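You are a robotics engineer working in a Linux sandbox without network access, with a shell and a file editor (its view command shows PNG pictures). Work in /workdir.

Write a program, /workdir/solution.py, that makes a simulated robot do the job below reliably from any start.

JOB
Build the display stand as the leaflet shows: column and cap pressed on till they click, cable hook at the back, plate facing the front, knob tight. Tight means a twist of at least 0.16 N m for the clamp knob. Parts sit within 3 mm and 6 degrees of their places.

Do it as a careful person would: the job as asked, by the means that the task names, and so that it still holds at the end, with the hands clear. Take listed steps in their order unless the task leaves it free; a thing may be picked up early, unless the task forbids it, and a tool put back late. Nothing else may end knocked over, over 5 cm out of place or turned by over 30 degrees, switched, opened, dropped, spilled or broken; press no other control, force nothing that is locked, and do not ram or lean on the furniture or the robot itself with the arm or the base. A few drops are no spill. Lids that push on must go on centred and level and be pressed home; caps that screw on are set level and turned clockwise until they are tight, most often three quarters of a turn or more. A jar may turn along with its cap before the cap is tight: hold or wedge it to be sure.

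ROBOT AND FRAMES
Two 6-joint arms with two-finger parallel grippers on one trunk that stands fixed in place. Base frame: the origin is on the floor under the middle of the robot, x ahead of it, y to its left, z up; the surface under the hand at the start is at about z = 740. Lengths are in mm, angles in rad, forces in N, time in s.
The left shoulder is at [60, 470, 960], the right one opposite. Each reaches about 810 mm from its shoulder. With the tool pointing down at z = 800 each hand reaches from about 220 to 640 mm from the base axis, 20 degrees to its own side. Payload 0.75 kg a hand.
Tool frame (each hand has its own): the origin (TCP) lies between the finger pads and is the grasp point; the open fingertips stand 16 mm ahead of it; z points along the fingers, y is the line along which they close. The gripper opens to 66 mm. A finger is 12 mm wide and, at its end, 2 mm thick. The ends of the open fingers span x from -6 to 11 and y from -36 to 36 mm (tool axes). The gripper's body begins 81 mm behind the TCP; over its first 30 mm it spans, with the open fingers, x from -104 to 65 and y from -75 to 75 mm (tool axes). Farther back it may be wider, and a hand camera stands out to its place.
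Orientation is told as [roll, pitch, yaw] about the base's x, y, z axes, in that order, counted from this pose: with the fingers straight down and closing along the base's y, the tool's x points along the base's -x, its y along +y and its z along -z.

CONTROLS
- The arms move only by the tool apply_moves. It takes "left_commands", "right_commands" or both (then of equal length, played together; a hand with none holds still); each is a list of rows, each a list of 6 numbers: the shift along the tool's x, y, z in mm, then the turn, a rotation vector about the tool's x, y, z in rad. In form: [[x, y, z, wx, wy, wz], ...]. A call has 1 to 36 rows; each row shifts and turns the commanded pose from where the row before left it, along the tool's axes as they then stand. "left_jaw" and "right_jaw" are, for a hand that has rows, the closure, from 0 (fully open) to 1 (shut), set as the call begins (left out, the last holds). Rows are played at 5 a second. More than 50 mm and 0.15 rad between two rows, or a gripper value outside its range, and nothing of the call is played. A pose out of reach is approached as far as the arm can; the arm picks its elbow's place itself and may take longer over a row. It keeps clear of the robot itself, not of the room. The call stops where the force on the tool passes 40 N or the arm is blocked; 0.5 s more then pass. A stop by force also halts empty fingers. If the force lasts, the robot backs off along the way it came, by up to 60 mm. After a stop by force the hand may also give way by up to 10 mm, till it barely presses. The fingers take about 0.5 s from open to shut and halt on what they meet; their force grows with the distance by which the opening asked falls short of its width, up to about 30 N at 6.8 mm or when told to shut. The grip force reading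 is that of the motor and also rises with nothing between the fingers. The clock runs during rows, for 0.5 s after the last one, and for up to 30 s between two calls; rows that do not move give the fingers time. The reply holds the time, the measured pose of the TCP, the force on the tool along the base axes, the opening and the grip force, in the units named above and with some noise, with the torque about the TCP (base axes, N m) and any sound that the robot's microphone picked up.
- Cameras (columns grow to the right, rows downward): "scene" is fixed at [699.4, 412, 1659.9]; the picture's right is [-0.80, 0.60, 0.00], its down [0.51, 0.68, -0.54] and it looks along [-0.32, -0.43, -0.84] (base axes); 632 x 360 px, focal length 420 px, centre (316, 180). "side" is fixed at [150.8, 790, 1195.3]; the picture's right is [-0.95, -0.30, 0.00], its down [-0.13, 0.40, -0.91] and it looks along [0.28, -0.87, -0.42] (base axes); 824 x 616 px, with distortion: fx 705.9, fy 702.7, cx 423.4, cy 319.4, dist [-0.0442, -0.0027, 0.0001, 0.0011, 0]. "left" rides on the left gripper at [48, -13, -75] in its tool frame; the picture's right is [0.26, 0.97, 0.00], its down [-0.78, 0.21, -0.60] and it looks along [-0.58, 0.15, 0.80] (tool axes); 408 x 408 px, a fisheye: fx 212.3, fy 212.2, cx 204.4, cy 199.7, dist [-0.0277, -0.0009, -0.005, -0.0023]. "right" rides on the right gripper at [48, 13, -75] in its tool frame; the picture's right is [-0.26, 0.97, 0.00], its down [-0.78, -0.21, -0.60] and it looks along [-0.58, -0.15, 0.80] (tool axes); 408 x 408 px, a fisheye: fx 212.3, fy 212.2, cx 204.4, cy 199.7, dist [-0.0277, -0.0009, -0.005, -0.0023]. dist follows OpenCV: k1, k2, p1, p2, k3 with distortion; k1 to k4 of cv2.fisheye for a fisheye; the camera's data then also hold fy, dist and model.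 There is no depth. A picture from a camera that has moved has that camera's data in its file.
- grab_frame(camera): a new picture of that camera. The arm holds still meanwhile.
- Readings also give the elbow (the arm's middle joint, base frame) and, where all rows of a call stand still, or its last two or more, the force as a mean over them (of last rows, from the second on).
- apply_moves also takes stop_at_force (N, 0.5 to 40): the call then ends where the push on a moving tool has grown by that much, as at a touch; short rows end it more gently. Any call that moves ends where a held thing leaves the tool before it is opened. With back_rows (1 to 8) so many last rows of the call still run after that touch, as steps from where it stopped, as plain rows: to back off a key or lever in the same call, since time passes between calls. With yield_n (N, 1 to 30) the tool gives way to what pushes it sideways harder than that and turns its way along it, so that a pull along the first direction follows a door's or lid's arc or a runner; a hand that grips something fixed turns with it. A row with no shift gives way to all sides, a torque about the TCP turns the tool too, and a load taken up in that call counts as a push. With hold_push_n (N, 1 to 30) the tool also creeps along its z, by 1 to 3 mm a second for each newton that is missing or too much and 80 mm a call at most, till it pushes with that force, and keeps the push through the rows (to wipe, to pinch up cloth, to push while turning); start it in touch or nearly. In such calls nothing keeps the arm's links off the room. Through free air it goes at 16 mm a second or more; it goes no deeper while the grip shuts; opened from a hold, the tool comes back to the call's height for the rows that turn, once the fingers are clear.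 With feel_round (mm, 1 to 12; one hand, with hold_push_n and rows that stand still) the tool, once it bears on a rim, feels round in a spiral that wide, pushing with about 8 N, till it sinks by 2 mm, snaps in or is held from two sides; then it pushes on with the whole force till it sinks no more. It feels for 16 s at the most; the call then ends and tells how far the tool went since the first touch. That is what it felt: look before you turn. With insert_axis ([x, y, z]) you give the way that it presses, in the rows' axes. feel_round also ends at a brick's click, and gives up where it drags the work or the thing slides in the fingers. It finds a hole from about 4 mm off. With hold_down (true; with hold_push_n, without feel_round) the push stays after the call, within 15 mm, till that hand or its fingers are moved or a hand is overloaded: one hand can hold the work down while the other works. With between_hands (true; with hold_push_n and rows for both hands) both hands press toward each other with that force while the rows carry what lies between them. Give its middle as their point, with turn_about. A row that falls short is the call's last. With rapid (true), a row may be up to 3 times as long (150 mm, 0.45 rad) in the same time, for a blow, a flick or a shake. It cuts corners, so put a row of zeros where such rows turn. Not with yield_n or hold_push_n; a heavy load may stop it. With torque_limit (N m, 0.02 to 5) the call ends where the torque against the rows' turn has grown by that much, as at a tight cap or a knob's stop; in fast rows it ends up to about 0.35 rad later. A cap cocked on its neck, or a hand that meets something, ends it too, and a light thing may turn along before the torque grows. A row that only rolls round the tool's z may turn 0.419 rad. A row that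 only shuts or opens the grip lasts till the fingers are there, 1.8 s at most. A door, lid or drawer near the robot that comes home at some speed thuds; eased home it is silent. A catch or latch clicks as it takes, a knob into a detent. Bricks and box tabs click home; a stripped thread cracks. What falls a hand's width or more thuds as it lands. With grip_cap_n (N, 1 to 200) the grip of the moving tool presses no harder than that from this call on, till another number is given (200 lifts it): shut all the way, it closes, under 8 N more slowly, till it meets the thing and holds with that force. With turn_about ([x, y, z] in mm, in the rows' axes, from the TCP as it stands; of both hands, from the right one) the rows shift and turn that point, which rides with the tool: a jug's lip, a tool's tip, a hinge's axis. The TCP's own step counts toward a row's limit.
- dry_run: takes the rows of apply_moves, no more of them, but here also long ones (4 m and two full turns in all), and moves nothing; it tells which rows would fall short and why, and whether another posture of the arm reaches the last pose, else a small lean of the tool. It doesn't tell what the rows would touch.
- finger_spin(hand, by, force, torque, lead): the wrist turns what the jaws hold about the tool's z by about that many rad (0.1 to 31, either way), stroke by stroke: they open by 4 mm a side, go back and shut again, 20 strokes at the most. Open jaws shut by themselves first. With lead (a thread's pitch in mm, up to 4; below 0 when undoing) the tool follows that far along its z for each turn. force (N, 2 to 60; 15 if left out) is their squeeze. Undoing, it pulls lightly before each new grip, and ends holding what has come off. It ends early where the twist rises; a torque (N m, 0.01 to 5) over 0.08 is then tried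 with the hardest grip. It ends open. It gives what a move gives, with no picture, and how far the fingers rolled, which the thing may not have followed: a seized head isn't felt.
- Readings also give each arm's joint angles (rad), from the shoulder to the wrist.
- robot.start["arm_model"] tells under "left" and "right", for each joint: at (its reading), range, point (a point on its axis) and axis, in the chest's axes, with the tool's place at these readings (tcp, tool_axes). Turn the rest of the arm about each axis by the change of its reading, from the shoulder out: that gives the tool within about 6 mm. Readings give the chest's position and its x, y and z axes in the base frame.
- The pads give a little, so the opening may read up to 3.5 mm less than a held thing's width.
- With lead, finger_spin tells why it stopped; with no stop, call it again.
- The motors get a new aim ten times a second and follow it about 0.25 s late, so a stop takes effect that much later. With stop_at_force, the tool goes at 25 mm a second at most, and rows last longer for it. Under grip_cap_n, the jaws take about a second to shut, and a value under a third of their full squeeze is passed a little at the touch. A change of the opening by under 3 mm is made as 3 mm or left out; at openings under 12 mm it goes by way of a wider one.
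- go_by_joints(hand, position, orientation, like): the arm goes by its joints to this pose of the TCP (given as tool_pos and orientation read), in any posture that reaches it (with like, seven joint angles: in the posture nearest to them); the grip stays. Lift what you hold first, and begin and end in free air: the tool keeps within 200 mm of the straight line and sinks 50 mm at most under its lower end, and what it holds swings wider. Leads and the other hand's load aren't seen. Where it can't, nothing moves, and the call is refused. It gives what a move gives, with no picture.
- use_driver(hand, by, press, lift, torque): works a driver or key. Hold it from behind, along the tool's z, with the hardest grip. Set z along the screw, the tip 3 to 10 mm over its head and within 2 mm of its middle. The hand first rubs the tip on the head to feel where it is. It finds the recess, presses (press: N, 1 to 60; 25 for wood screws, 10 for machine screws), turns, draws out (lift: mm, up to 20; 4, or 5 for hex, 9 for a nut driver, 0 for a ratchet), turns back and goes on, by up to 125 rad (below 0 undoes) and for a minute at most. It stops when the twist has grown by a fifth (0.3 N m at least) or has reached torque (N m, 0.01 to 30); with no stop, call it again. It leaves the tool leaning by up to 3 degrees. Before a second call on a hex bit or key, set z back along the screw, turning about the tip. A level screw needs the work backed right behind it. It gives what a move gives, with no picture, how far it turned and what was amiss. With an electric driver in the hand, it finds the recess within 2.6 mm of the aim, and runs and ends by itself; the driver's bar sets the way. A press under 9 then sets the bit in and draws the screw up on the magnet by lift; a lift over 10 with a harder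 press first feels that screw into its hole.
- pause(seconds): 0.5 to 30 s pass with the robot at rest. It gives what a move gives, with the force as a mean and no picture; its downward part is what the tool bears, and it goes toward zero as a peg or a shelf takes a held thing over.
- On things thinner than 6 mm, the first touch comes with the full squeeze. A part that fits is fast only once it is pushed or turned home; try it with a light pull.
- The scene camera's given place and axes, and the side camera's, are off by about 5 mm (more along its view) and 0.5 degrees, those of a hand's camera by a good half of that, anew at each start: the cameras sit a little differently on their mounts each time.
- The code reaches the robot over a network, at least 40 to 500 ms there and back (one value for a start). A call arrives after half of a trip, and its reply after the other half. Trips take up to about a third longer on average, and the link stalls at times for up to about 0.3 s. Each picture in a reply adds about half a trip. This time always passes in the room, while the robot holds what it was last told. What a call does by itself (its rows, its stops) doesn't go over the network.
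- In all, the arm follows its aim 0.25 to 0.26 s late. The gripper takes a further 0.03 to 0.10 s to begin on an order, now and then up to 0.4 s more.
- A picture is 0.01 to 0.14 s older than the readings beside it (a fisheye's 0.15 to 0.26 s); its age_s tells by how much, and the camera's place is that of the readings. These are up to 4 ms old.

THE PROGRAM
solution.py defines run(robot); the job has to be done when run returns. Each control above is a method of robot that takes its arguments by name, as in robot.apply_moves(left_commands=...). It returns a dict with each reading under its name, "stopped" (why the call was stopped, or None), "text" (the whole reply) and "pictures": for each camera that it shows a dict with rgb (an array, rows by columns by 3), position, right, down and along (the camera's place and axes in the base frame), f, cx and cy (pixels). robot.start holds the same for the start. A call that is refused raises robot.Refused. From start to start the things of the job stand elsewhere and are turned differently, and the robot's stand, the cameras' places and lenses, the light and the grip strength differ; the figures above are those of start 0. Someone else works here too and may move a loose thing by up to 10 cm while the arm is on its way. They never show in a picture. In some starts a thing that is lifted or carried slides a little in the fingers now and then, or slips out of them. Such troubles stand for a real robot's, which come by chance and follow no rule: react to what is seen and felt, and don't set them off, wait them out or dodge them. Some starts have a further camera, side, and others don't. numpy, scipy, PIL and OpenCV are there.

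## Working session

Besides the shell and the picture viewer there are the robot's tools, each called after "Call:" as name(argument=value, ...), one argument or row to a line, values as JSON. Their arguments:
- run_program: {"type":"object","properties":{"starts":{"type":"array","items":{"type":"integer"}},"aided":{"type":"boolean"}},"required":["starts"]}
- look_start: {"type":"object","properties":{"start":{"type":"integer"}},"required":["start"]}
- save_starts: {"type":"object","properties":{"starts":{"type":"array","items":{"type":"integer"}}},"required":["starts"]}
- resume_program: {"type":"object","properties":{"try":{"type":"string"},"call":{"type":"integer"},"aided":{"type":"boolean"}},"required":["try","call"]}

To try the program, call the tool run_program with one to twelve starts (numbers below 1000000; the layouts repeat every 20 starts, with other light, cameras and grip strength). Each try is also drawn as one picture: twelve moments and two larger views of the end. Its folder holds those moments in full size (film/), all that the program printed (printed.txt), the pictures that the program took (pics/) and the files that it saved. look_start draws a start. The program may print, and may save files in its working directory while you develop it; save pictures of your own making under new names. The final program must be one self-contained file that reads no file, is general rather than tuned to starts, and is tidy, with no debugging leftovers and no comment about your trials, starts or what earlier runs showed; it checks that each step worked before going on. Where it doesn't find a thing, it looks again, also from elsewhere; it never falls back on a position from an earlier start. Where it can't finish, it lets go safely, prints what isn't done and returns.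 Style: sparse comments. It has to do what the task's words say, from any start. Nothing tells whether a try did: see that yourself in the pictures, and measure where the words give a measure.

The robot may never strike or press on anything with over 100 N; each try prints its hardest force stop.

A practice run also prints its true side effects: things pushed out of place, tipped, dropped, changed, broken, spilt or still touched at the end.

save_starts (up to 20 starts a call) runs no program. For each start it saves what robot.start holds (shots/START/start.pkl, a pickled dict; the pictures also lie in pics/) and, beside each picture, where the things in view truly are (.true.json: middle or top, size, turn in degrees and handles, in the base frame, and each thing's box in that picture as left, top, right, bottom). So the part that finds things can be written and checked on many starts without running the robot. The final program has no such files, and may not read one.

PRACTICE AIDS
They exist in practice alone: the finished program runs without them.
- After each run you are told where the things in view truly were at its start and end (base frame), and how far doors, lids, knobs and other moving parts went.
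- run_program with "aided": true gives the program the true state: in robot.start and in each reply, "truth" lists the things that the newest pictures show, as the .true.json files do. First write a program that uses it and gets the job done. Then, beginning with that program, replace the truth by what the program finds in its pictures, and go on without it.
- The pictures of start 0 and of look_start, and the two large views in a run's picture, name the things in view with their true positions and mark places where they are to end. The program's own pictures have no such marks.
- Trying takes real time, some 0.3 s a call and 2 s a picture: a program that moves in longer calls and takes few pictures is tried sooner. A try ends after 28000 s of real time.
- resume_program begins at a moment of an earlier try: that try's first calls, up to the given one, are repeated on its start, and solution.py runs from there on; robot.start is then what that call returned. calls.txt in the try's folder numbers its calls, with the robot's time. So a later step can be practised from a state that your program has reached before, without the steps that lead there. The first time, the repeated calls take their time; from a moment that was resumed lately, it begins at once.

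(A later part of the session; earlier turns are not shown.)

View /workdir/pics/a.png

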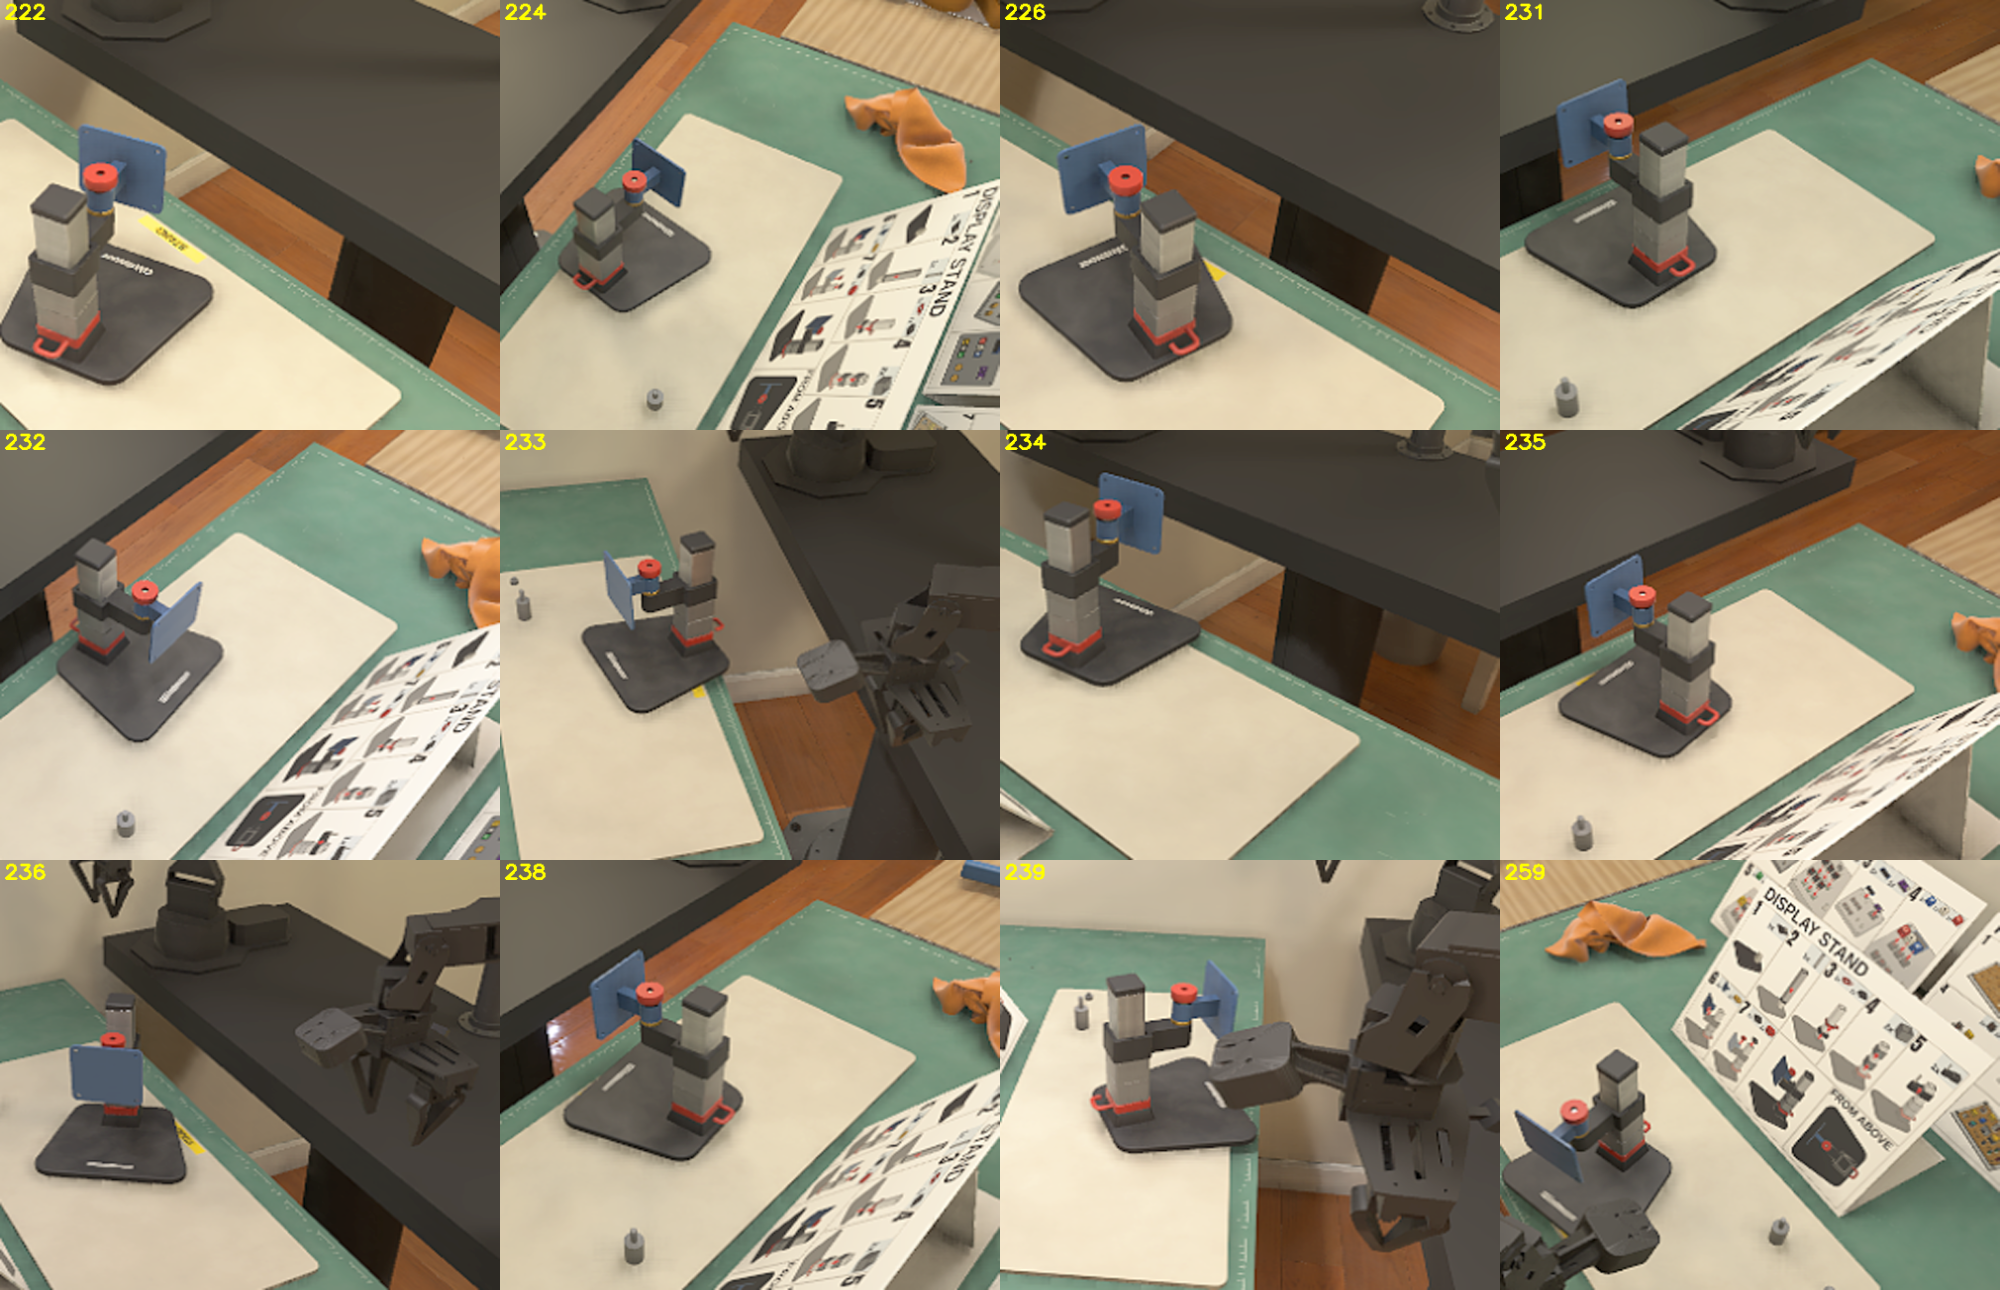

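Call:
run_program(
  starts=[240,241,243,245,247,248,249,250,254,257],
)

```text
start 240: the program ran to its end; ended at 839 s after 365 calls; force stops 1, the hardest at 41 N; side effects: none; picture: runs/038_start240/film.png
truly, at the start (base frame, mm): display stand foot middle [402.0, -68.0, 776.0], turned -7.0 degrees; column boot middle [535.0, 130.0, 758.0], turned -90.0 degrees; cable clip middle [433.0, 117.0, 755.0], turned -69.0 degrees; height spacer middle [416.0, 352.0, 757.0], turned 164.0 degrees; height spacer middle [306.0, 332.0, 757.0], turned -41.0 degrees; stand arm middle [398.0, -435.0, 779.0], turned -146.0 degrees; swivel washer middle [535.0, -325.0, 758.0], turned -90.0 degrees; mounting plate middle [512.0, -230.0, 799.0], turned -90.0 degrees; stand column middle [540.0, 230.0, 848.0], turned -90.0 degrees; clamp knob middle [437.0, -308.0, 756.0], turned 61.0 degrees; column cap middle [356.0, 153.0, 757.0], turned 5.0 degrees; cream parts board middle [445.0, -40.0, 774.0], turned -90.0 degrees; display stand leaflet middle [715.0, -40.0, 873.0], turned -90.0 degrees
truly, at the end (base frame, mm): display stand foot middle [410.0, -61.0, 776.0], turned -1.0 degrees; column boot middle [411.0, -5.0, 772.0], turned 180.0 degrees; cable clip middle [411.0, 8.0, 789.0], turned 0.0 degrees; height spacer middle [412.0, -5.0, 848.0], turned 180.0 degrees; height spacer middle [411.0, -5.0, 813.0], turned 179.0 degrees; stand arm middle [411.0, -36.0, 905.0], turned 0.0 degrees; swivel washer middle [411.0, -76.0, 902.0], turned -127.0 degrees; mounting plate middle [410.0, -94.0, 916.0], turned -4.0 degrees; stand column middle [411.0, -6.0, 862.0], turned 180.0 degrees; clamp knob middle [410.0, -78.0, 939.0], turned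 100.0 degrees; column cap middle [411.0, -6.0, 963.0], turned -2.0 degrees; cream parts board middle [445.0, -40.0, 774.0], turned -90.0 degrees
The column is on.
The boot is on.
The clip is on.
The spacer is on.
Trouble: the spacer is not where it was.
The spacer is on.
Trouble: the right hand met something.
Trouble: the fingers did not shut on the arm.
The arm is on.
The washer is on.
The plate is on.
The cap is on.
The knob is on.

start 241: the program ran to its end; ended at 1001 s after 410 calls; force stops 0; side effects: none; picture: runs/038_start241/film.png
truly, at the start (base frame, mm): display stand foot middle [402.0, -36.0, 776.0], turned 159.0 degrees; column boot middle [573.0, 154.0, 758.0], turned 176.0 degrees; cable clip middle [419.0, 148.0, 755.0], turned -153.0 degrees; height spacer middle [398.0, 343.0, 757.0], turned -59.0 degrees; height spacer middle [283.0, 275.0, 763.0], turned -68.0 degrees; stand arm middle [337.0, -371.0, 786.0], turned 29.0 degrees; swivel washer middle [535.0, -325.0, 758.0], turned -90.0 degrees; mounting plate middle [512.0, -230.0, 799.0], turned -90.0 degrees; stand column middle [540.0, 230.0, 848.0], turned -90.0 degrees; clamp knob middle [444.0, -345.0, 756.0], turned -176.0 degrees; column cap middle [345.0, 130.0, 757.0], turned -90.0 degrees; cream parts board middle [445.0, -40.0, 774.0], turned -90.0 degrees; display stand leaflet middle [715.0, -40.0, 873.0], turned -90.0 degrees; orange cloth middle [654.0, 427.0, 766.0], its own corners [[540.0, 469.0, 741.0], [680.0, 443.0, 741.0], [796.0, 349.0, 741.0], [598.0, 468.0, 800.0]], 19% lying open
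truly, at the end (base frame, mm): display stand foot middle [381.0, -51.0, 776.0], turned 152.0 degrees; column boot middle [355.0, -100.0, 772.0], turned 62.0 degrees; cable clip middle [349.0, -113.0, 789.0], turned 152.0 degrees; height spacer middle [355.0, -100.0, 813.0], turned 154.0 degrees; height spacer middle [355.0, -100.0, 848.0], turned 62.0 degrees; stand arm middle [369.0, -73.0, 905.0], turned 152.0 degrees; swivel washer middle [388.0, -38.0, 902.0], turned 21.0 degrees; mounting plate middle [396.0, -21.0, 916.0], turned 153.0 degrees; stand column middle [355.0, -100.0, 862.0], turned -118.0 degrees; clamp knob middle [389.0, -36.0, 939.0], turned -161.0 degrees; column cap middle [355.0, -100.0, 963.0], turned -28.0 degrees; cream parts board middle [445.0, -40.0, 774.0], turned -90.0 degrees
The column is on.
Trouble: the boot has shifted in the fingers.
The boot is on.
The clip is on.
The spacer is on.
The spacer is on.
The arm is on.
The washer is on.
The plate is on.
The cap is on.
The knob is on.

start 243: the program ran to its end; ended at 1269 s after 566 calls; force stops 0; side effects: none; picture: runs/038_start243/film.png
truly, at the start (base frame, mm): display stand foot middle [413.0, -63.0, 776.0], turned -171.0 degrees; column boot middle [540.0, 102.0, 758.0], turned 171.0 degrees; cable clip middle [437.0, 148.0, 755.0], turned -81.0 degrees; height spacer middle [289.0, 279.0, 763.0], turned -97.0 degrees; height spacer middle [431.0, 270.0, 765.0], turned 49.0 degrees; stand arm middle [378.0, -419.0, 779.0], turned 86.0 degrees; swivel washer middle [535.0, -325.0, 758.0], turned -90.0 degrees; mounting plate middle [512.0, -230.0, 799.0], turned -90.0 degrees; stand column middle [526.0, 247.0, 766.0], turned 155.0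 degrees; clamp knob middle [447.0, -293.0, 756.0], turned 14.0 degrees; column cap middle [332.0, 137.0, 757.0], turned -19.0 degrees; cream parts board middle [445.0, -40.0, 774.0], turned -90.0 degrees; display stand leaflet middle [719.0, -49.0, 873.0], turned -90.0 degrees
truly, at the end (base frame, mm): display stand foot middle [372.0, -49.0, 776.0], turned 165.0 degrees; column boot middle [357.0, -102.0, 772.0], turned 165.0 degrees; cable clip middle [353.0, -115.0, 789.0], turned 165.0 degrees; height spacer middle [356.0, -102.0, 848.0], turned 75.0 degrees; height spacer middle [356.0, -102.0, 813.0], turned 75.0 degrees; stand arm middle [365.0, -73.0, 905.0], turned 165.0 degrees; swivel washer middle [376.0, -34.0, 902.0], turned -49.0 degrees; mounting plate middle [382.0, -17.0, 916.0], turned 162.0 degrees; stand column middle [357.0, -102.0, 862.0], turned 75.0 degrees; clamp knob middle [376.0, -32.0, 939.0], turned 46.0 degrees; column cap middle [357.0, -102.0, 963.0], turned -15.0 degrees; cream parts board middle [445.0, -40.0, 774.0], turned -90.0 degrees
The column is on.
The boot is on.
The clip is on.
Trouble: the spacer slipped out of the fingers.
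Trouble: the spacer is not on its post.
The spacer is on.
The spacer is on.
The arm is on.
The washer is on.
The plate is on.
Trouble: no free way for the right arm.
The cap is on.
The knob is on.

start 245: the program ran to its end; ended at 862 s after 389 calls; force stops 0; side effects: none; picture: runs/038_start245/film.png
truly, at the start (base frame, mm): display stand foot middle [477.0, -9.0, 776.0], turned 116.0 degrees; column boot middle [300.0, -64.0, 758.0], turned 93.0 degrees; cable clip middle [296.0, 25.0, 756.0], turned -25.0 degrees; height spacer middle [432.0, 289.0, 765.0], turned -109.0 degrees; height spacer middle [342.0, 289.0, 765.0], turned -34.0 degrees; stand arm middle [351.0, -361.0, 786.0], turned -124.0 degrees; swivel washer middle [528.0, -314.0, 758.0], turned -91.0 degrees; mounting plate middle [507.0, -219.0, 799.0], turned -91.0 degrees; stand column middle [555.0, 210.0, 766.0], turned 4.0 degrees; clamp knob middle [448.0, -313.0, 756.0], turned -91.0 degrees; column cap middle [355.0, 167.0, 757.0], turned -133.0 degrees; cream parts board middle [443.0, -28.0, 774.0], turned -91.0 degrees; display stand leaflet middle [715.0, -40.0, 873.0], turned -90.0 degrees; orange cloth middle [654.0, 427.0, 766.0], its own corners [[540.0, 469.0, 741.0], [680.0, 443.0, 741.0], [796.0, 349.0, 741.0], [598.0, 468.0, 800.0]], 19% lying open
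truly, at the end (base frame, mm): display stand foot middle [401.0, -62.0, 776.0], turned 121.0 degrees; column boot middle [354.0, -90.0, 772.0], turned 32.0 degrees; cable clip middle [342.0, -97.0, 789.0], turned 122.0 degrees; height spacer middle [353.0, -90.0, 813.0], turned -59.0 degrees; height spacer middle [353.0, -91.0, 848.0], turned 32.0 degrees; stand arm middle [380.0, -75.0, 905.0], turned 121.0 degrees; swivel washer middle [414.0, -54.0, 902.0], turned -3.0 degrees; mounting plate middle [430.0, -46.0, 916.0], turned 119.0 degrees; stand column middle [354.0, -91.0, 862.0], turned 31.0 degrees; clamp knob middle [416.0, -53.0, 939.0], turned -53.0 degrees; column cap middle [354.0, -91.0, 963.0], turned -58.0 degrees; cream parts board middle [443.0, -28.0, 774.0], turned -91.0 degrees
The column is on.
The boot is on.
The clip is on.
The spacer is on.
The spacer is on.
The arm is on.
The washer is on.
The plate is on.
The cap is on.
The knob is on.

start 247: the program ran to its end; ended at 1086 s after 499 calls; force stops 0; side effects: none; picture: runs/038_start247/film.png
truly, at the start (base frame, mm): display stand foot middle [495.0, -140.0, 776.0], turned -90.0 degrees; column boot middle [585.0, 30.0, 758.0], turned -90.0 degrees; cable clip middle [476.0, 51.0, 755.0], turned -166.0 degrees; height spacer middle [331.0, 172.0, 763.0], turned 121.0 degrees; height spacer middle [473.0, 207.0, 761.0], turned 9.0 degrees; stand arm middle [378.0, -379.0, 787.0], turned 103.0 degrees; swivel washer middle [585.0, -425.0, 758.0], turned -90.0 degrees; mounting plate middle [562.0, -330.0, 799.0], turned -90.0 degrees; stand column middle [590.0, 130.0, 848.0], turned -90.0 degrees; clamp knob middle [517.0, -413.0, 756.0], turned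 -179.0 degrees; column cap middle [402.0, 14.0, 757.0], turned 25.0 degrees; cream parts board middle [495.0, -140.0, 774.0], turned -90.0 degrees
truly, at the end (base frame, mm): display stand foot middle [447.0, -86.0, 776.0], turned -64.0 degrees; column boot middle [497.0, -62.0, 772.0], turned -64.0 degrees; cable clip middle [509.0, -56.0, 789.0], turned -64.0 degrees; height spacer middle [497.0, -61.0, 848.0], turned -153.0 degrees; height spacer middle [496.0, -62.0, 813.0], turned 27.0 degrees; stand arm middle [469.0, -74.0, 905.0], turned -64.0 degrees; swivel washer middle [433.0, -92.0, 902.0], turned 161.0 degrees; mounting plate middle [416.0, -100.0, 916.0], turned -66.0 degrees; stand column middle [496.0, -62.0, 862.0], turned -154.0 degrees; clamp knob middle [431.0, -93.0, 939.0], turned -137.0 degrees; column cap middle [496.0, -62.0, 963.0], turned 26.0 degrees; cream parts board middle [495.0, -140.0, 774.0], turned -90.0 degrees
The column is on.
The boot is on.
Trouble: the clip is not where it was.
The clip is on.
The spacer is on.
The spacer is on.
The arm is on.
The washer is on.
The plate is on.
Trouble: the left arm did not arrive (out of reach).
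The cap is on.
The knob is on.

start 248: the program ran to its end; ended at 877 s after 378 calls; force stops 0; side effects: none; picture: runs/038_start248/film.png
truly, at the start (base frame, mm): display stand foot middle [445.0, -40.0, 776.0], turned -90.0 degrees; column boot middle [535.0, 130.0, 758.0], turned -90.0 degrees; cable clip middle [439.0, 130.0, 755.0], turned -90.0 degrees; height spacer middle [422.0, 332.0, 757.0], turned 176.0 degrees; height spacer middle [327.0, 368.0, 757.0], turned 24.0 degrees; stand arm middle [277.0, -249.0, 785.0], turned 174.0 degrees; swivel washer middle [535.0, -325.0, 758.0], turned -90.0 degrees; mounting plate middle [512.0, -230.0, 799.0], turned -90.0 degrees; stand column middle [543.0, 195.0, 766.0], turned -4.0 degrees; clamp knob middle [455.0, -325.0, 756.0], turned -90.0 degrees; column cap middle [330.0, 165.0, 757.0], turned 48.0 degrees; cream parts board middle [445.0, -40.0, 774.0], turned -90.0 degrees; orange cloth middle [654.0, 427.0, 766.0], its own corners [[540.0, 469.0, 741.0], [680.0, 443.0, 741.0], [796.0, 349.0, 741.0], [598.0, 468.0, 800.0]], 19% lying open
truly, at the end (base frame, mm): display stand foot middle [369.0, -44.0, 776.0], turned -94.0 degrees; column boot middle [424.0, -48.0, 772.0], turned 176.0 degrees; cable clip middle [437.0, -49.0, 789.0], turned -94.0 degrees; height spacer middle [423.0, -48.0, 813.0], turned -5.0 degrees; height spacer middle [424.0, -48.0, 848.0], turned 175.0 degrees; stand arm middle [394.0, -45.0, 905.0], turned -94.0 degrees; swivel washer middle [354.0, -43.0, 902.0], turned 166.0 degrees; mounting plate middle [335.0, -42.0, 916.0], turned -94.0 degrees; stand column middle [424.0, -48.0, 862.0], turned 176.0 degrees; clamp knob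 middle [352.0, -42.0, 939.0], turned -57.0 degrees; column cap middle [424.0, -48.0, 963.0], turned 86.0 degrees; cream parts board middle [445.0, -40.0, 774.0], turned -90.0 degrees
The column is on.
The boot is on.
The clip is on.
The spacer is on.
The spacer is on.
The arm is on.
The washer is on.
The plate is on.
The cap is on.
The knob is on.

start 249: the program ran to its end; ended at 888 s after 383 calls; force stops 0; side effects: none; picture: runs/038_start249/film.png
truly, at the start (base frame, mm): display stand foot middle [348.0, -93.0, 776.0], turned 88.0 degrees; column boot middle [357.0, 121.0, 758.0], turned 85.0 degrees; cable clip middle [518.0, -96.0, 755.0], turned -154.0 degrees; height spacer middle [361.0, 305.0, 757.0], turned -126.0 degrees; height spacer middle [395.0, 218.0, 765.0], turned 3.0 degrees; stand arm middle [322.0, -320.0, 787.0], turned 31.0 degrees; swivel washer middle [485.0, -375.0, 758.0], turned -90.0 degrees; mounting plate middle [462.0, -280.0, 799.0], turned -90.0 degrees; stand column middle [490.0, 180.0, 848.0], turned -90.0 degrees; clamp knob middle [405.0, -375.0, 756.0], turned -90.0 degrees; column cap middle [295.0, 80.0, 757.0], turned -90.0 degrees; cream parts board middle [395.0, -90.0, 774.0], turned -90.0 degrees; display stand leaflet middle [666.0, -70.0, 873.0], turned -90.0 degrees; orange cloth middle [604.0, 377.0, 766.0], its own corners [[490.0, 419.0, 741.0], [630.0, 393.0, 741.0], [746.0, 299.0, 741.0], [548.0, 418.0, 800.0]], 19% lying open
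truly, at the end (base frame, mm): display stand foot middle [348.0, -92.0, 776.0], turned 88.0 degrees; column boot middle [293.0, -90.0, 772.0], turned -1.0 degrees; cable clip middle [280.0, -91.0, 789.0], turned 89.0 degrees; height spacer middle [293.0, -90.0, 813.0], turned 89.0 degrees; height spacer middle [293.0, -91.0, 848.0], turned -1.0 degrees; stand arm middle [323.0, -92.0, 905.0], turned 88.0 degrees; swivel washer middle [363.0, -93.0, 902.0], turned -16.0 degrees; mounting plate middle [382.0, -93.0, 916.0], turned 89.0 degrees; stand column middle [293.0, -91.0, 862.0], turned 178.0 degrees; clamp knob middle [365.0, -93.0, 939.0], turned -46.0 degrees; column cap middle [293.0, -91.0, 963.0], turned -92.0 degrees; cream parts board middle [395.0, -90.0, 774.0], turned -90.0 degrees; orange cloth middle [604.0, 377.0, 766.0], its own corners [[490.0, 419.0, 741.0], [630.0, 393.0, 741.0], [746.0, 299.0, 741.0], [548.0, 418.0, 800.0]], 19% lying open
The column is on.
The boot is on.
The clip is on.
The spacer is on.
The spacer is on.
The arm is on.
The washer is on.
The plate is on.
The cap is on.
The knob is on.

start 250: the program ran to its end; ended at 896 s after 381 calls; force stops 0; side effects: ms spacer on the floor; picture: runs/038_start250/film.png
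truly, at the start (base frame, mm): display stand foot middle [495.0, -90.0, 776.0], turned -90.0 degrees; column boot middle [517.0, 183.0, 758.0], turned 82.0 degrees; cable clip middle [489.0, 80.0, 755.0], turned -90.0 degrees; height spacer middle [438.0, 165.0, 765.0], turned 161.0 degrees; height spacer middle [394.0, 307.0, 757.0], turned -18.0 degrees; stand arm middle [436.0, -452.0, 779.0], turned 90.0 degrees; swivel washer middle [585.0, -375.0, 758.0], turned -90.0 degrees; mounting plate middle [562.0, -280.0, 799.0], turned -90.0 degrees; stand column middle [590.0, 180.0, 848.0], turned -90.0 degrees; clamp knob middle [505.0, -375.0, 756.0], turned -90.0 degrees; column cap middle [375.0, 87.0, 757.0], turned -80.0 degrees; cream parts board middle [495.0, -90.0, 774.0], turned -90.0 degrees
truly, at the end (base frame, mm): display stand foot middle [443.0, -70.0, 776.0], turned -72.0 degrees; column boot middle [496.0, -53.0, 772.0], turned 109.0 degrees; cable clip middle [509.0, -50.0, 789.0], turned -72.0 degrees; height spacer middle [438.0, 165.0, 765.0], turned 161.0 degrees; height spacer middle [453.0, 363.0, 23.0], turned 71.0 degrees; stand arm middle [436.0, -452.0, 779.0], turned 90.0 degrees; swivel washer middle [585.0, -375.0, 758.0], turned -90.0 degrees; mounting plate middle [562.0, -280.0, 799.0], turned -90.0 degrees; stand column middle [496.0, -54.0, 862.0], turned -162.0 degrees; clamp knob middle [505.0, -375.0, 756.0], turned -90.0 degrees; column cap middle [375.0, 87.0, 757.0], turned -80.0 degrees; cream parts board middle [495.0, -90.0, 774.0], turned -90.0 degrees
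The column is on.
The boot is on.
The clip is on.
Trouble: the spacer slipped out of the fingers.
Trouble: the spacer is not on its post.
Trouble: the spacer is not on its post.
Trouble: the spacer is not on its post.
Trouble: the spacer is not on its post.
Giving up: the spacer was not found. Not done: spacer, spacer, arm, washer, plate, cap, knob.

start 254: the program ran to its end; ended at 1179 s after 550 calls; force stops 0; side effects: none; picture: runs/038_start254/film.png
truly, at the start (base frame, mm): display stand foot middle [545.0, -40.0, 776.0], turned -90.0 degrees; column boot middle [630.0, 162.0, 758.0], turned 74.0 degrees; cable clip middle [395.0, 20.0, 755.0], turned 123.0 degrees; height spacer middle [547.0, 239.0, 765.0], turned 77.0 degrees; height spacer middle [449.0, 356.0, 757.0], turned 137.0 degrees; stand arm middle [459.0, -249.0, 787.0], turned -56.0 degrees; swivel washer middle [635.0, -325.0, 758.0], turned -90.0 degrees; mounting plate middle [612.0, -230.0, 799.0], turned -90.0 degrees; stand column middle [677.0, 296.0, 764.0], turned 72.0 degrees; clamp knob middle [555.0, -325.0, 756.0], turned -90.0 degrees; column cap middle [448.0, 160.0, 757.0], turned 167.0 degrees; cream parts board middle [545.0, -40.0, 774.0], turned -90.0 degrees; orange cloth middle [754.0, 427.0, 766.0], its own corners [[640.0, 469.0, 741.0], [780.0, 443.0, 741.0], [896.0, 349.0, 741.0], [698.0, 468.0, 800.0]], 19% lying open
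truly, at the end (base frame, mm): display stand foot middle [468.0, -123.0, 776.0], turned -157.0 degrees; column boot middle [489.0, -174.0, 772.0], turned 113.0 degrees; cable clip middle [495.0, -187.0, 789.0], turned -157.0 degrees; height spacer middle [490.0, -174.0, 848.0], turned 23.0 degrees; height spacer middle [490.0, -174.0, 813.0], turned 113.0 degrees; stand arm middle [478.0, -146.0, 905.0], turned -157.0 degrees; swivel washer middle [462.0, -109.0, 902.0], turned -47.0 degrees; mounting plate middle [456.0, -92.0, 916.0], turned -159.0 degrees; stand column middle [490.0, -174.0, 862.0], turned 113.0 degrees; clamp knob middle [462.0, -107.0, 939.0], turned -78.0 degrees; column cap middle [490.0, -174.0, 963.0], turned 113.0 degrees
The column is on.
The boot is on.
The clip is on.
The spacer is on.
The spacer is on.
The arm is on.
The washer is on.
The plate is on.
The cap is on.
Trouble: the knob has shifted.
The knob is on.

start 257: the program ran to its end; ended at 960 s after 407 calls; force stops 0; side effects: none; picture: runs/038_start257/film.png
truly, at the start (base frame, mm): display stand foot middle [490.0, -115.0, 776.0], turned -5.0 degrees; column boot middle [569.0, 51.0, 758.0], turned -102.0 degrees; cable clip middle [304.0, -24.0, 755.0], turned -139.0 degrees; height spacer middle [378.0, 177.0, 765.0], turned 92.0 degrees; height spacer middle [309.0, 205.0, 765.0], turned 36.0 degrees; stand arm middle [357.0, -377.0, 787.0], turned -96.0 degrees; swivel washer middle [535.0, -375.0, 758.0], turned -90.0 degrees; mounting plate middle [512.0, -280.0, 799.0], turned -90.0 degrees; stand column middle [550.0, 168.0, 766.0], turned -4.0 degrees; clamp knob middle [455.0, -375.0, 756.0], turned -90.0 degrees; column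 cap middle [359.0, 105.0, 757.0], turned 75.0 degrees; cream parts board middle [445.0, -90.0, 774.0], turned -90.0 degrees; display stand leaflet middle [715.0, -90.0, 873.0], turned -90.0 degrees
truly, at the end (base frame, mm): display stand foot middle [441.0, -125.0, 776.0], turned 32.0 degrees; column boot middle [412.0, -79.0, 772.0], turned -149.0 degrees; cable clip middle [405.0, -67.0, 789.0], turned 31.0 degrees; height spacer middle [412.0, -78.0, 848.0], turned 31.0 degrees; height spacer middle [412.0, -78.0, 813.0], turned 121.0 degrees; stand arm middle [427.0, -104.0, 905.0], turned 32.0 degrees; swivel washer middle [449.0, -138.0, 902.0], turned -62.0 degrees; mounting plate middle [458.0, -154.0, 916.0], turned 30.0 degrees; stand column middle [412.0, -78.0, 862.0], turned 122.0 degrees; clamp knob middle [449.0, -140.0, 939.0], turned -82.0 degrees; column cap middle [412.0, -78.0, 963.0], turned 31.0 degrees; cream parts board middle [445.0, -90.0, 774.0], turned -90.0 degrees; orange cloth middle [654.0, 377.0, 766.0], its own corners [[540.0, 419.0, 741.0], [680.0, 393.0, 741.0], [796.0, 299.0, 741.0], [598.0, 418.0, 799.0]], 19% lying open
The column is on.
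The boot is on.
The clip is on.
Trouble: the spacer slipped out of the fingers.
Trouble: the spacer is not on its post.
The spacer is on.
The spacer is on.
The arm is on.
The washer is on.
The plate is on.
The cap is on.
The knob is on.
```

```bash
cd /workdir; cmp solution.py runs/038_start250/solution.py && echo same; ls runs/038_start250/pics/*.png | xargs -n1 basename | tr '\n' ' ' | cut -c1-1300; echo; ls runs/038_start250/film; sed -n '95,150p' runs/038_start250/calls.txt | awk '{printf "%s:%s:%s ", $1,$2,substr($4,1,4)}'; echo; ls runs/038_start240/pics/*.png | xargs -n1 basename | tr '\n' ' ' | cut -c500-1300
```

```text
same
000_left.png 000_right.png 000_scene.png 000_side.png 005_left.png 008_left.png 010_left.png 013_left.png 015_left.png 018_left.png 020_right.png 023_right.png 026_right.png 028_right.png 031_right.png 033_right.png 036_right.png 038_right.png 056_right.png 060_left.png 063_left.png 067_left.png 070_left.png 076_left.png 090_left.png 092_left.png 098_left.png 101_left.png 106_left.png 112_left.png 117_left.png 124_left.png 127_left.png 129_left.png 133_left.png 136_left.png 145_right.png 147_right.png 152_right.png 154_right.png 160_right.png 168_left.png 170_left.png 172_left.png 177_left.png 184_right.png 186_right.png 188_right.png 192_left.png 194_left.png 196_left.png 198_left.png 200_left.png 203_left.png 205_right.png 207_right.png 209_right.png 211_right.png 213_right.png 216_right.png 218_left.png 220_left.png 222_left.png 225_left.png 227_left.png 230_right.png 232_right.png 234_right.png 237_right.png 239_right.png 241_right.png 244_right.png 247_left.png 249_left.png 251_left.png 253_left.png 255_left.png 258_left.png 261_right.png 263_right.png 265_right.png 267_right.png 269_right.png 273_left.png 275_left.png 277_left.png 279_left.png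 281_left.png 283_left.png 287_right.png 289_right.png 291_right.png 293_right.png 295_right.png 297_right.png 300_right.png 302_righ

00_0s.png
01_29s.png
02_84s.png
03_133s.png
04_166s.png
05_214s.png
06_272s.png
07_337s.png
08_423s.png
09_589s.png
10_745s.png
11_896s.png
95:202.2:appl 96:202.4:grab 97:208.4:appl 98:209.3:appl 99:210.8:appl 100:213.5:appl 101:216.8:appl 102:216.9:grab 103:224.9:appl 104:225.0:grab 105:227.4:appl 106:227.5:grab 107:229.9:appl 108:231.4:appl 109:233.7:appl 110:233.8:grab 111:241.6:appl 112:241.7:grab 113:245.9:appl 114:248.0:appl 115:248.8:appl 116:250.3:appl 117:253.1:appl 118:258.4:appl 119:263.7:appl 120:263.8:grab 121:266.1:appl 122:266.3:grab 123:268.6:appl 124:270.1:appl 125:272.3:appl 126:272.5:grab 127:280.1:appl 128:280.2:grab 129:283.7:appl 130:284.9:appl 131:286.2:appl 132:288.2:appl 133:288.4:grab 134:293.9:appl 135:294.7:appl 136:296.2:appl 137:298.9:appl 138:304.0:appl 139:308.9:appl 140:309.0:grab 141:317.6:appl 142:317.7:grab 143:320.0:appl 144:320.1:grab 145:322.3:appl 146:323.8:appl 147:326.0:appl 148:326.1:grab 149:330.9:appl 150:332.2:appl 
eft.png 142_left.png 145_left.png 147_left.png 149_left.png 151_left.png 154_left.png 156_left.png 158_left.png 160_left.png 162_right.png 165_right.png 167_right.png 169_right.png 171_right.png 173_right.png 176_left.png 178_left.png 182_left.png 184_left.png 189_left.png 193_left.png 202_left.png 205_right.png 207_right.png 212_right.png 214_right.png 218_right.png 225_right.png 233_right.png 235_right.png 237_right.png 244_right.png 247_right.png 249_right.png 253_right.png 255_right.png 260_right.png 269_right.png 271_right.png 273_right.png 277_right.png 280_right.png 284_right.png 293_right.png 296_left.png 298_left.png 302_left.png 304_left.png 311_left.png 326_right.png 328_right.png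 333_right.png 335_right.png 340_right.png 343_right.png 348_right.png 350_right.png 352_right.png 40
```

View /workdir/runs/038_start250/film.png

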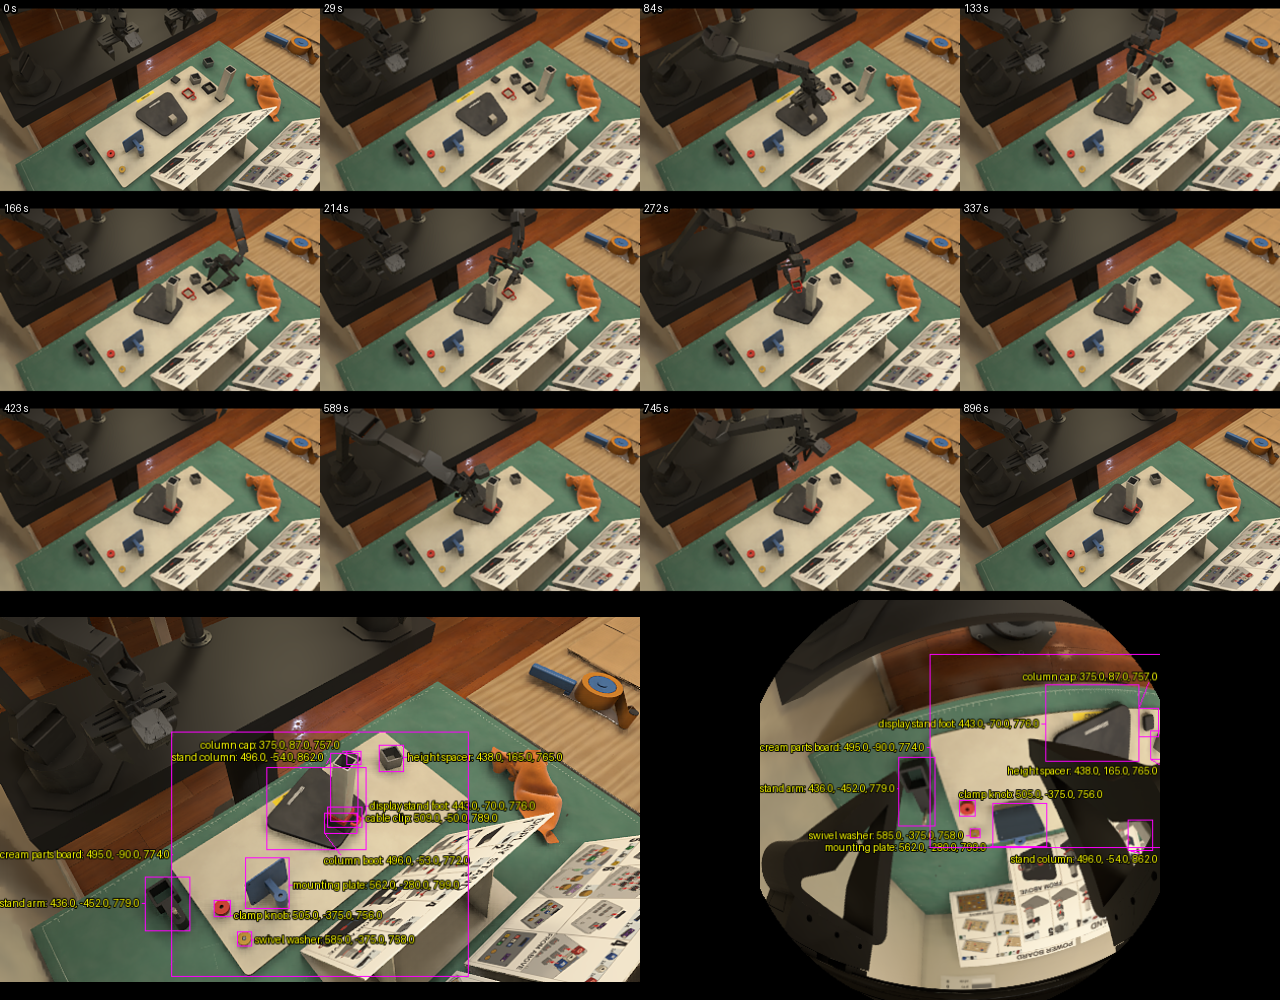

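```bash
cd /workdir && cmp solution.py old/solution_1600.py && echo same && python3 -m py_compile solution.py && wc solution.py && grep -nE "open\(|pickle|truth|imwrite|np\.save|np\.load" solution.py; ls -d */ | head -50; ls -d tries/03[678]* 2>/dev/null | head -50
```

```text
same
  2577  15011 121615 solution.py
__pycache__/
exp/
lay/
old/
pics/
runs/
shots/
src/
start0/
```

```bash
cd /workdir && ls runs | tail -25; ls runs/038_start250 | head; echo; cat runs/038_start250/printed.txt | head -60; echo; sed -n 150,215p runs/038_start250/calls.txt | cut -c1-220
```

```text
036_start214
036_start217
036_start219
037_start222
037_start224
037_start226
037_start231
037_start232
037_start233
037_start234
037_start235
037_start236
037_start238
037_start239
037_start259
038_start240
038_start241
038_start243
038_start245
038_start247
038_start248
038_start249
038_start250
038_start254
038_start257
calls.txt
film
film.png
pics
printed.txt
solution.py

The column is on.
The boot is on.
The clip is on.
Trouble: the spacer slipped out of the fingers.
Trouble: the spacer is not on its post.
Trouble: the spacer is not on its post.
Trouble: the spacer is not on its post.
Trouble: the spacer is not on its post.
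Giving up: the spacer was not found. Not done: spacer, spacer, arm, washer, plate, cap, knob.

150 332.2 s apply_moves
151 333.2 s go_by_joints
152 337.0 s apply_moves
153 341.3 s apply_moves
154 341.4 s grab_frame
155 345.9 s apply_moves
156 346.1 s grab_frame
157 351.1 s apply_moves
158 351.3 s grab_frame
159 357.1 s apply_moves
160 361.6 s apply_moves
161 361.7 s grab_frame
162 364.2 s apply_moves
163 364.3 s grab_frame
164 367.6 s apply_moves
165 367.8 s grab_frame
166 370.8 s apply_moves
167 371.0 s grab_frame
168 375.2 s apply_moves
169 375.4 s grab_frame
170 378.6 s apply_moves
171 378.7 s grab_frame
172 383.4 s apply_moves
173 383.5 s grab_frame
174 386.0 s apply_moves
175 386.1 s grab_frame
176 389.4 s apply_moves
177 389.5 s grab_frame
178 392.6 s apply_moves
179 392.7 s grab_frame
180 397.0 s apply_moves
181 397.1 s grab_frame
182 400.4 s apply_moves
183 400.5 s grab_frame
184 410.4 s apply_moves
185 410.6 s grab_frame
186 413.2 s apply_moves
187 413.4 s grab_frame
188 417.9 s apply_moves
189 418.0 s grab_frame
190 422.6 s apply_moves
191 422.8 s grab_frame
192 425.6 s apply_moves
193 425.8 s grab_frame
194 428.1 s apply_moves
195 431.5 s apply_moves
196 431.8 s grab_frame
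197 436.1 s apply_moves
198 436.2 s grab_frame
199 440.7 s apply_moves
200 440.8 s grab_frame
201 444.9 s apply_moves
202 445.0 s grab_frame
203 458.7 s apply_moves
204 458.9 s grab_frame
205 464.6 s apply_moves
206 464.7 s grab_frame
207 470.2 s apply_moves
208 470.4 s grab_frame
209 475.7 s apply_moves
210 480.3 s apply_moves
211 480.5 s grab_frame
212 483.4 s apply_moves
213 483.5 s grab_frame
214 487.0 s apply_moves
215 487.1 s grab_frame
```

```bash
cd /workdir && ls -la src; wc -l src/*; cat build.py; cat mont.py
```

```text
total 156
drwxr-xr-x  2 agent agent  4096 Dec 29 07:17 .
drwxr-xr-x 11 agent agent  4096 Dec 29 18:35 ..
-rw-r--r--  1 agent agent 10586 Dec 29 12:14 arm.py
-rw-r--r--  1 agent agent  7778 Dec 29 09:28 belief.py
-rw-r--r--  1 agent agent 23714 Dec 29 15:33 find.py
-rw-r--r--  1 agent agent  5056 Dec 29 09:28 geo.py
-rw-r--r--  1 agent agent   574 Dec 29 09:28 head.py
-rw-r--r--  1 agent agent 15516 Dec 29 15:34 job.py
-rw-r--r--  1 agent agent  2485 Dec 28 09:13 kin.py
-rw-r--r--  1 agent agent  5476 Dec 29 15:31 parts.py
-rw-r--r--  1 agent agent 21629 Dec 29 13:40 plan.py
-rw-r--r--  1 agent agent  7021 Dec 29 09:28 room.py
-rw-r--r--  1 agent agent  8350 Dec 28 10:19 shape.py
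-rw-r--r--  1 agent agent  5426 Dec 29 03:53 view.py
-rw-r--r--  1 agent agent 10489 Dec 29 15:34 work.py
   212 src/arm.py
   215 src/belief.py
   448 src/find.py
   165 src/geo.py
    26 src/head.py
   355 src/job.py
    91 src/kin.py
   115 src/parts.py
   385 src/plan.py
   144 src/room.py
   179 src/shape.py
   111 src/view.py
   222 src/work.py
  2668 total
import os,sys
ORDER='head geo shape parts view belief arm room find plan work job'.split()
def source(mods=None):
    return ''.join(open(f'/workdir/src/{m}.py').read() for m in (mods or ORDER) if os.path.exists(f'/workdir/src/{m}.py'))
if __name__=='__main__' and sys.argv[0].endswith('build.py'):
    s=source()+''.join('\n\n'+open(f'/workdir/exp/{e}.py').read() for e in sys.argv[1:])
    compile(s,'solution.py','exec'); open('/workdir/solution.py','w').write(s.rstrip()+'\n')
import sys,glob,cv2,numpy as np
d=sys.argv[1]; a,b=int(sys.argv[2]),int(sys.argv[3]); cols=int(sys.argv[4]) if len(sys.argv)>4 else 5
fs=[f for f in sorted(glob.glob(f'runs/{d}/pics/*.png')) if a<=int(f.split('/')[-1].split('_')[0])<=b and ('left' in f or 'right' in f)]
ims=[]
for f in fs:
    im=(255*(cv2.imread(f)/255.)**0.75).astype(np.uint8); im=cv2.resize(im,(340,340),interpolation=cv2.INTER_AREA) if cols>4 else im
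    cv2.putText(im,f.split('/')[-1][:-4],(2,14),0,0.5,(0,255,255),1); ims.append(im)
while len(ims)%cols: ims.append(0*ims[0])
cv2.imwrite('pics/a.png',np.vstack([np.hstack(ims[i:i+cols]) for i in range(0,len(ims),cols)]))
```

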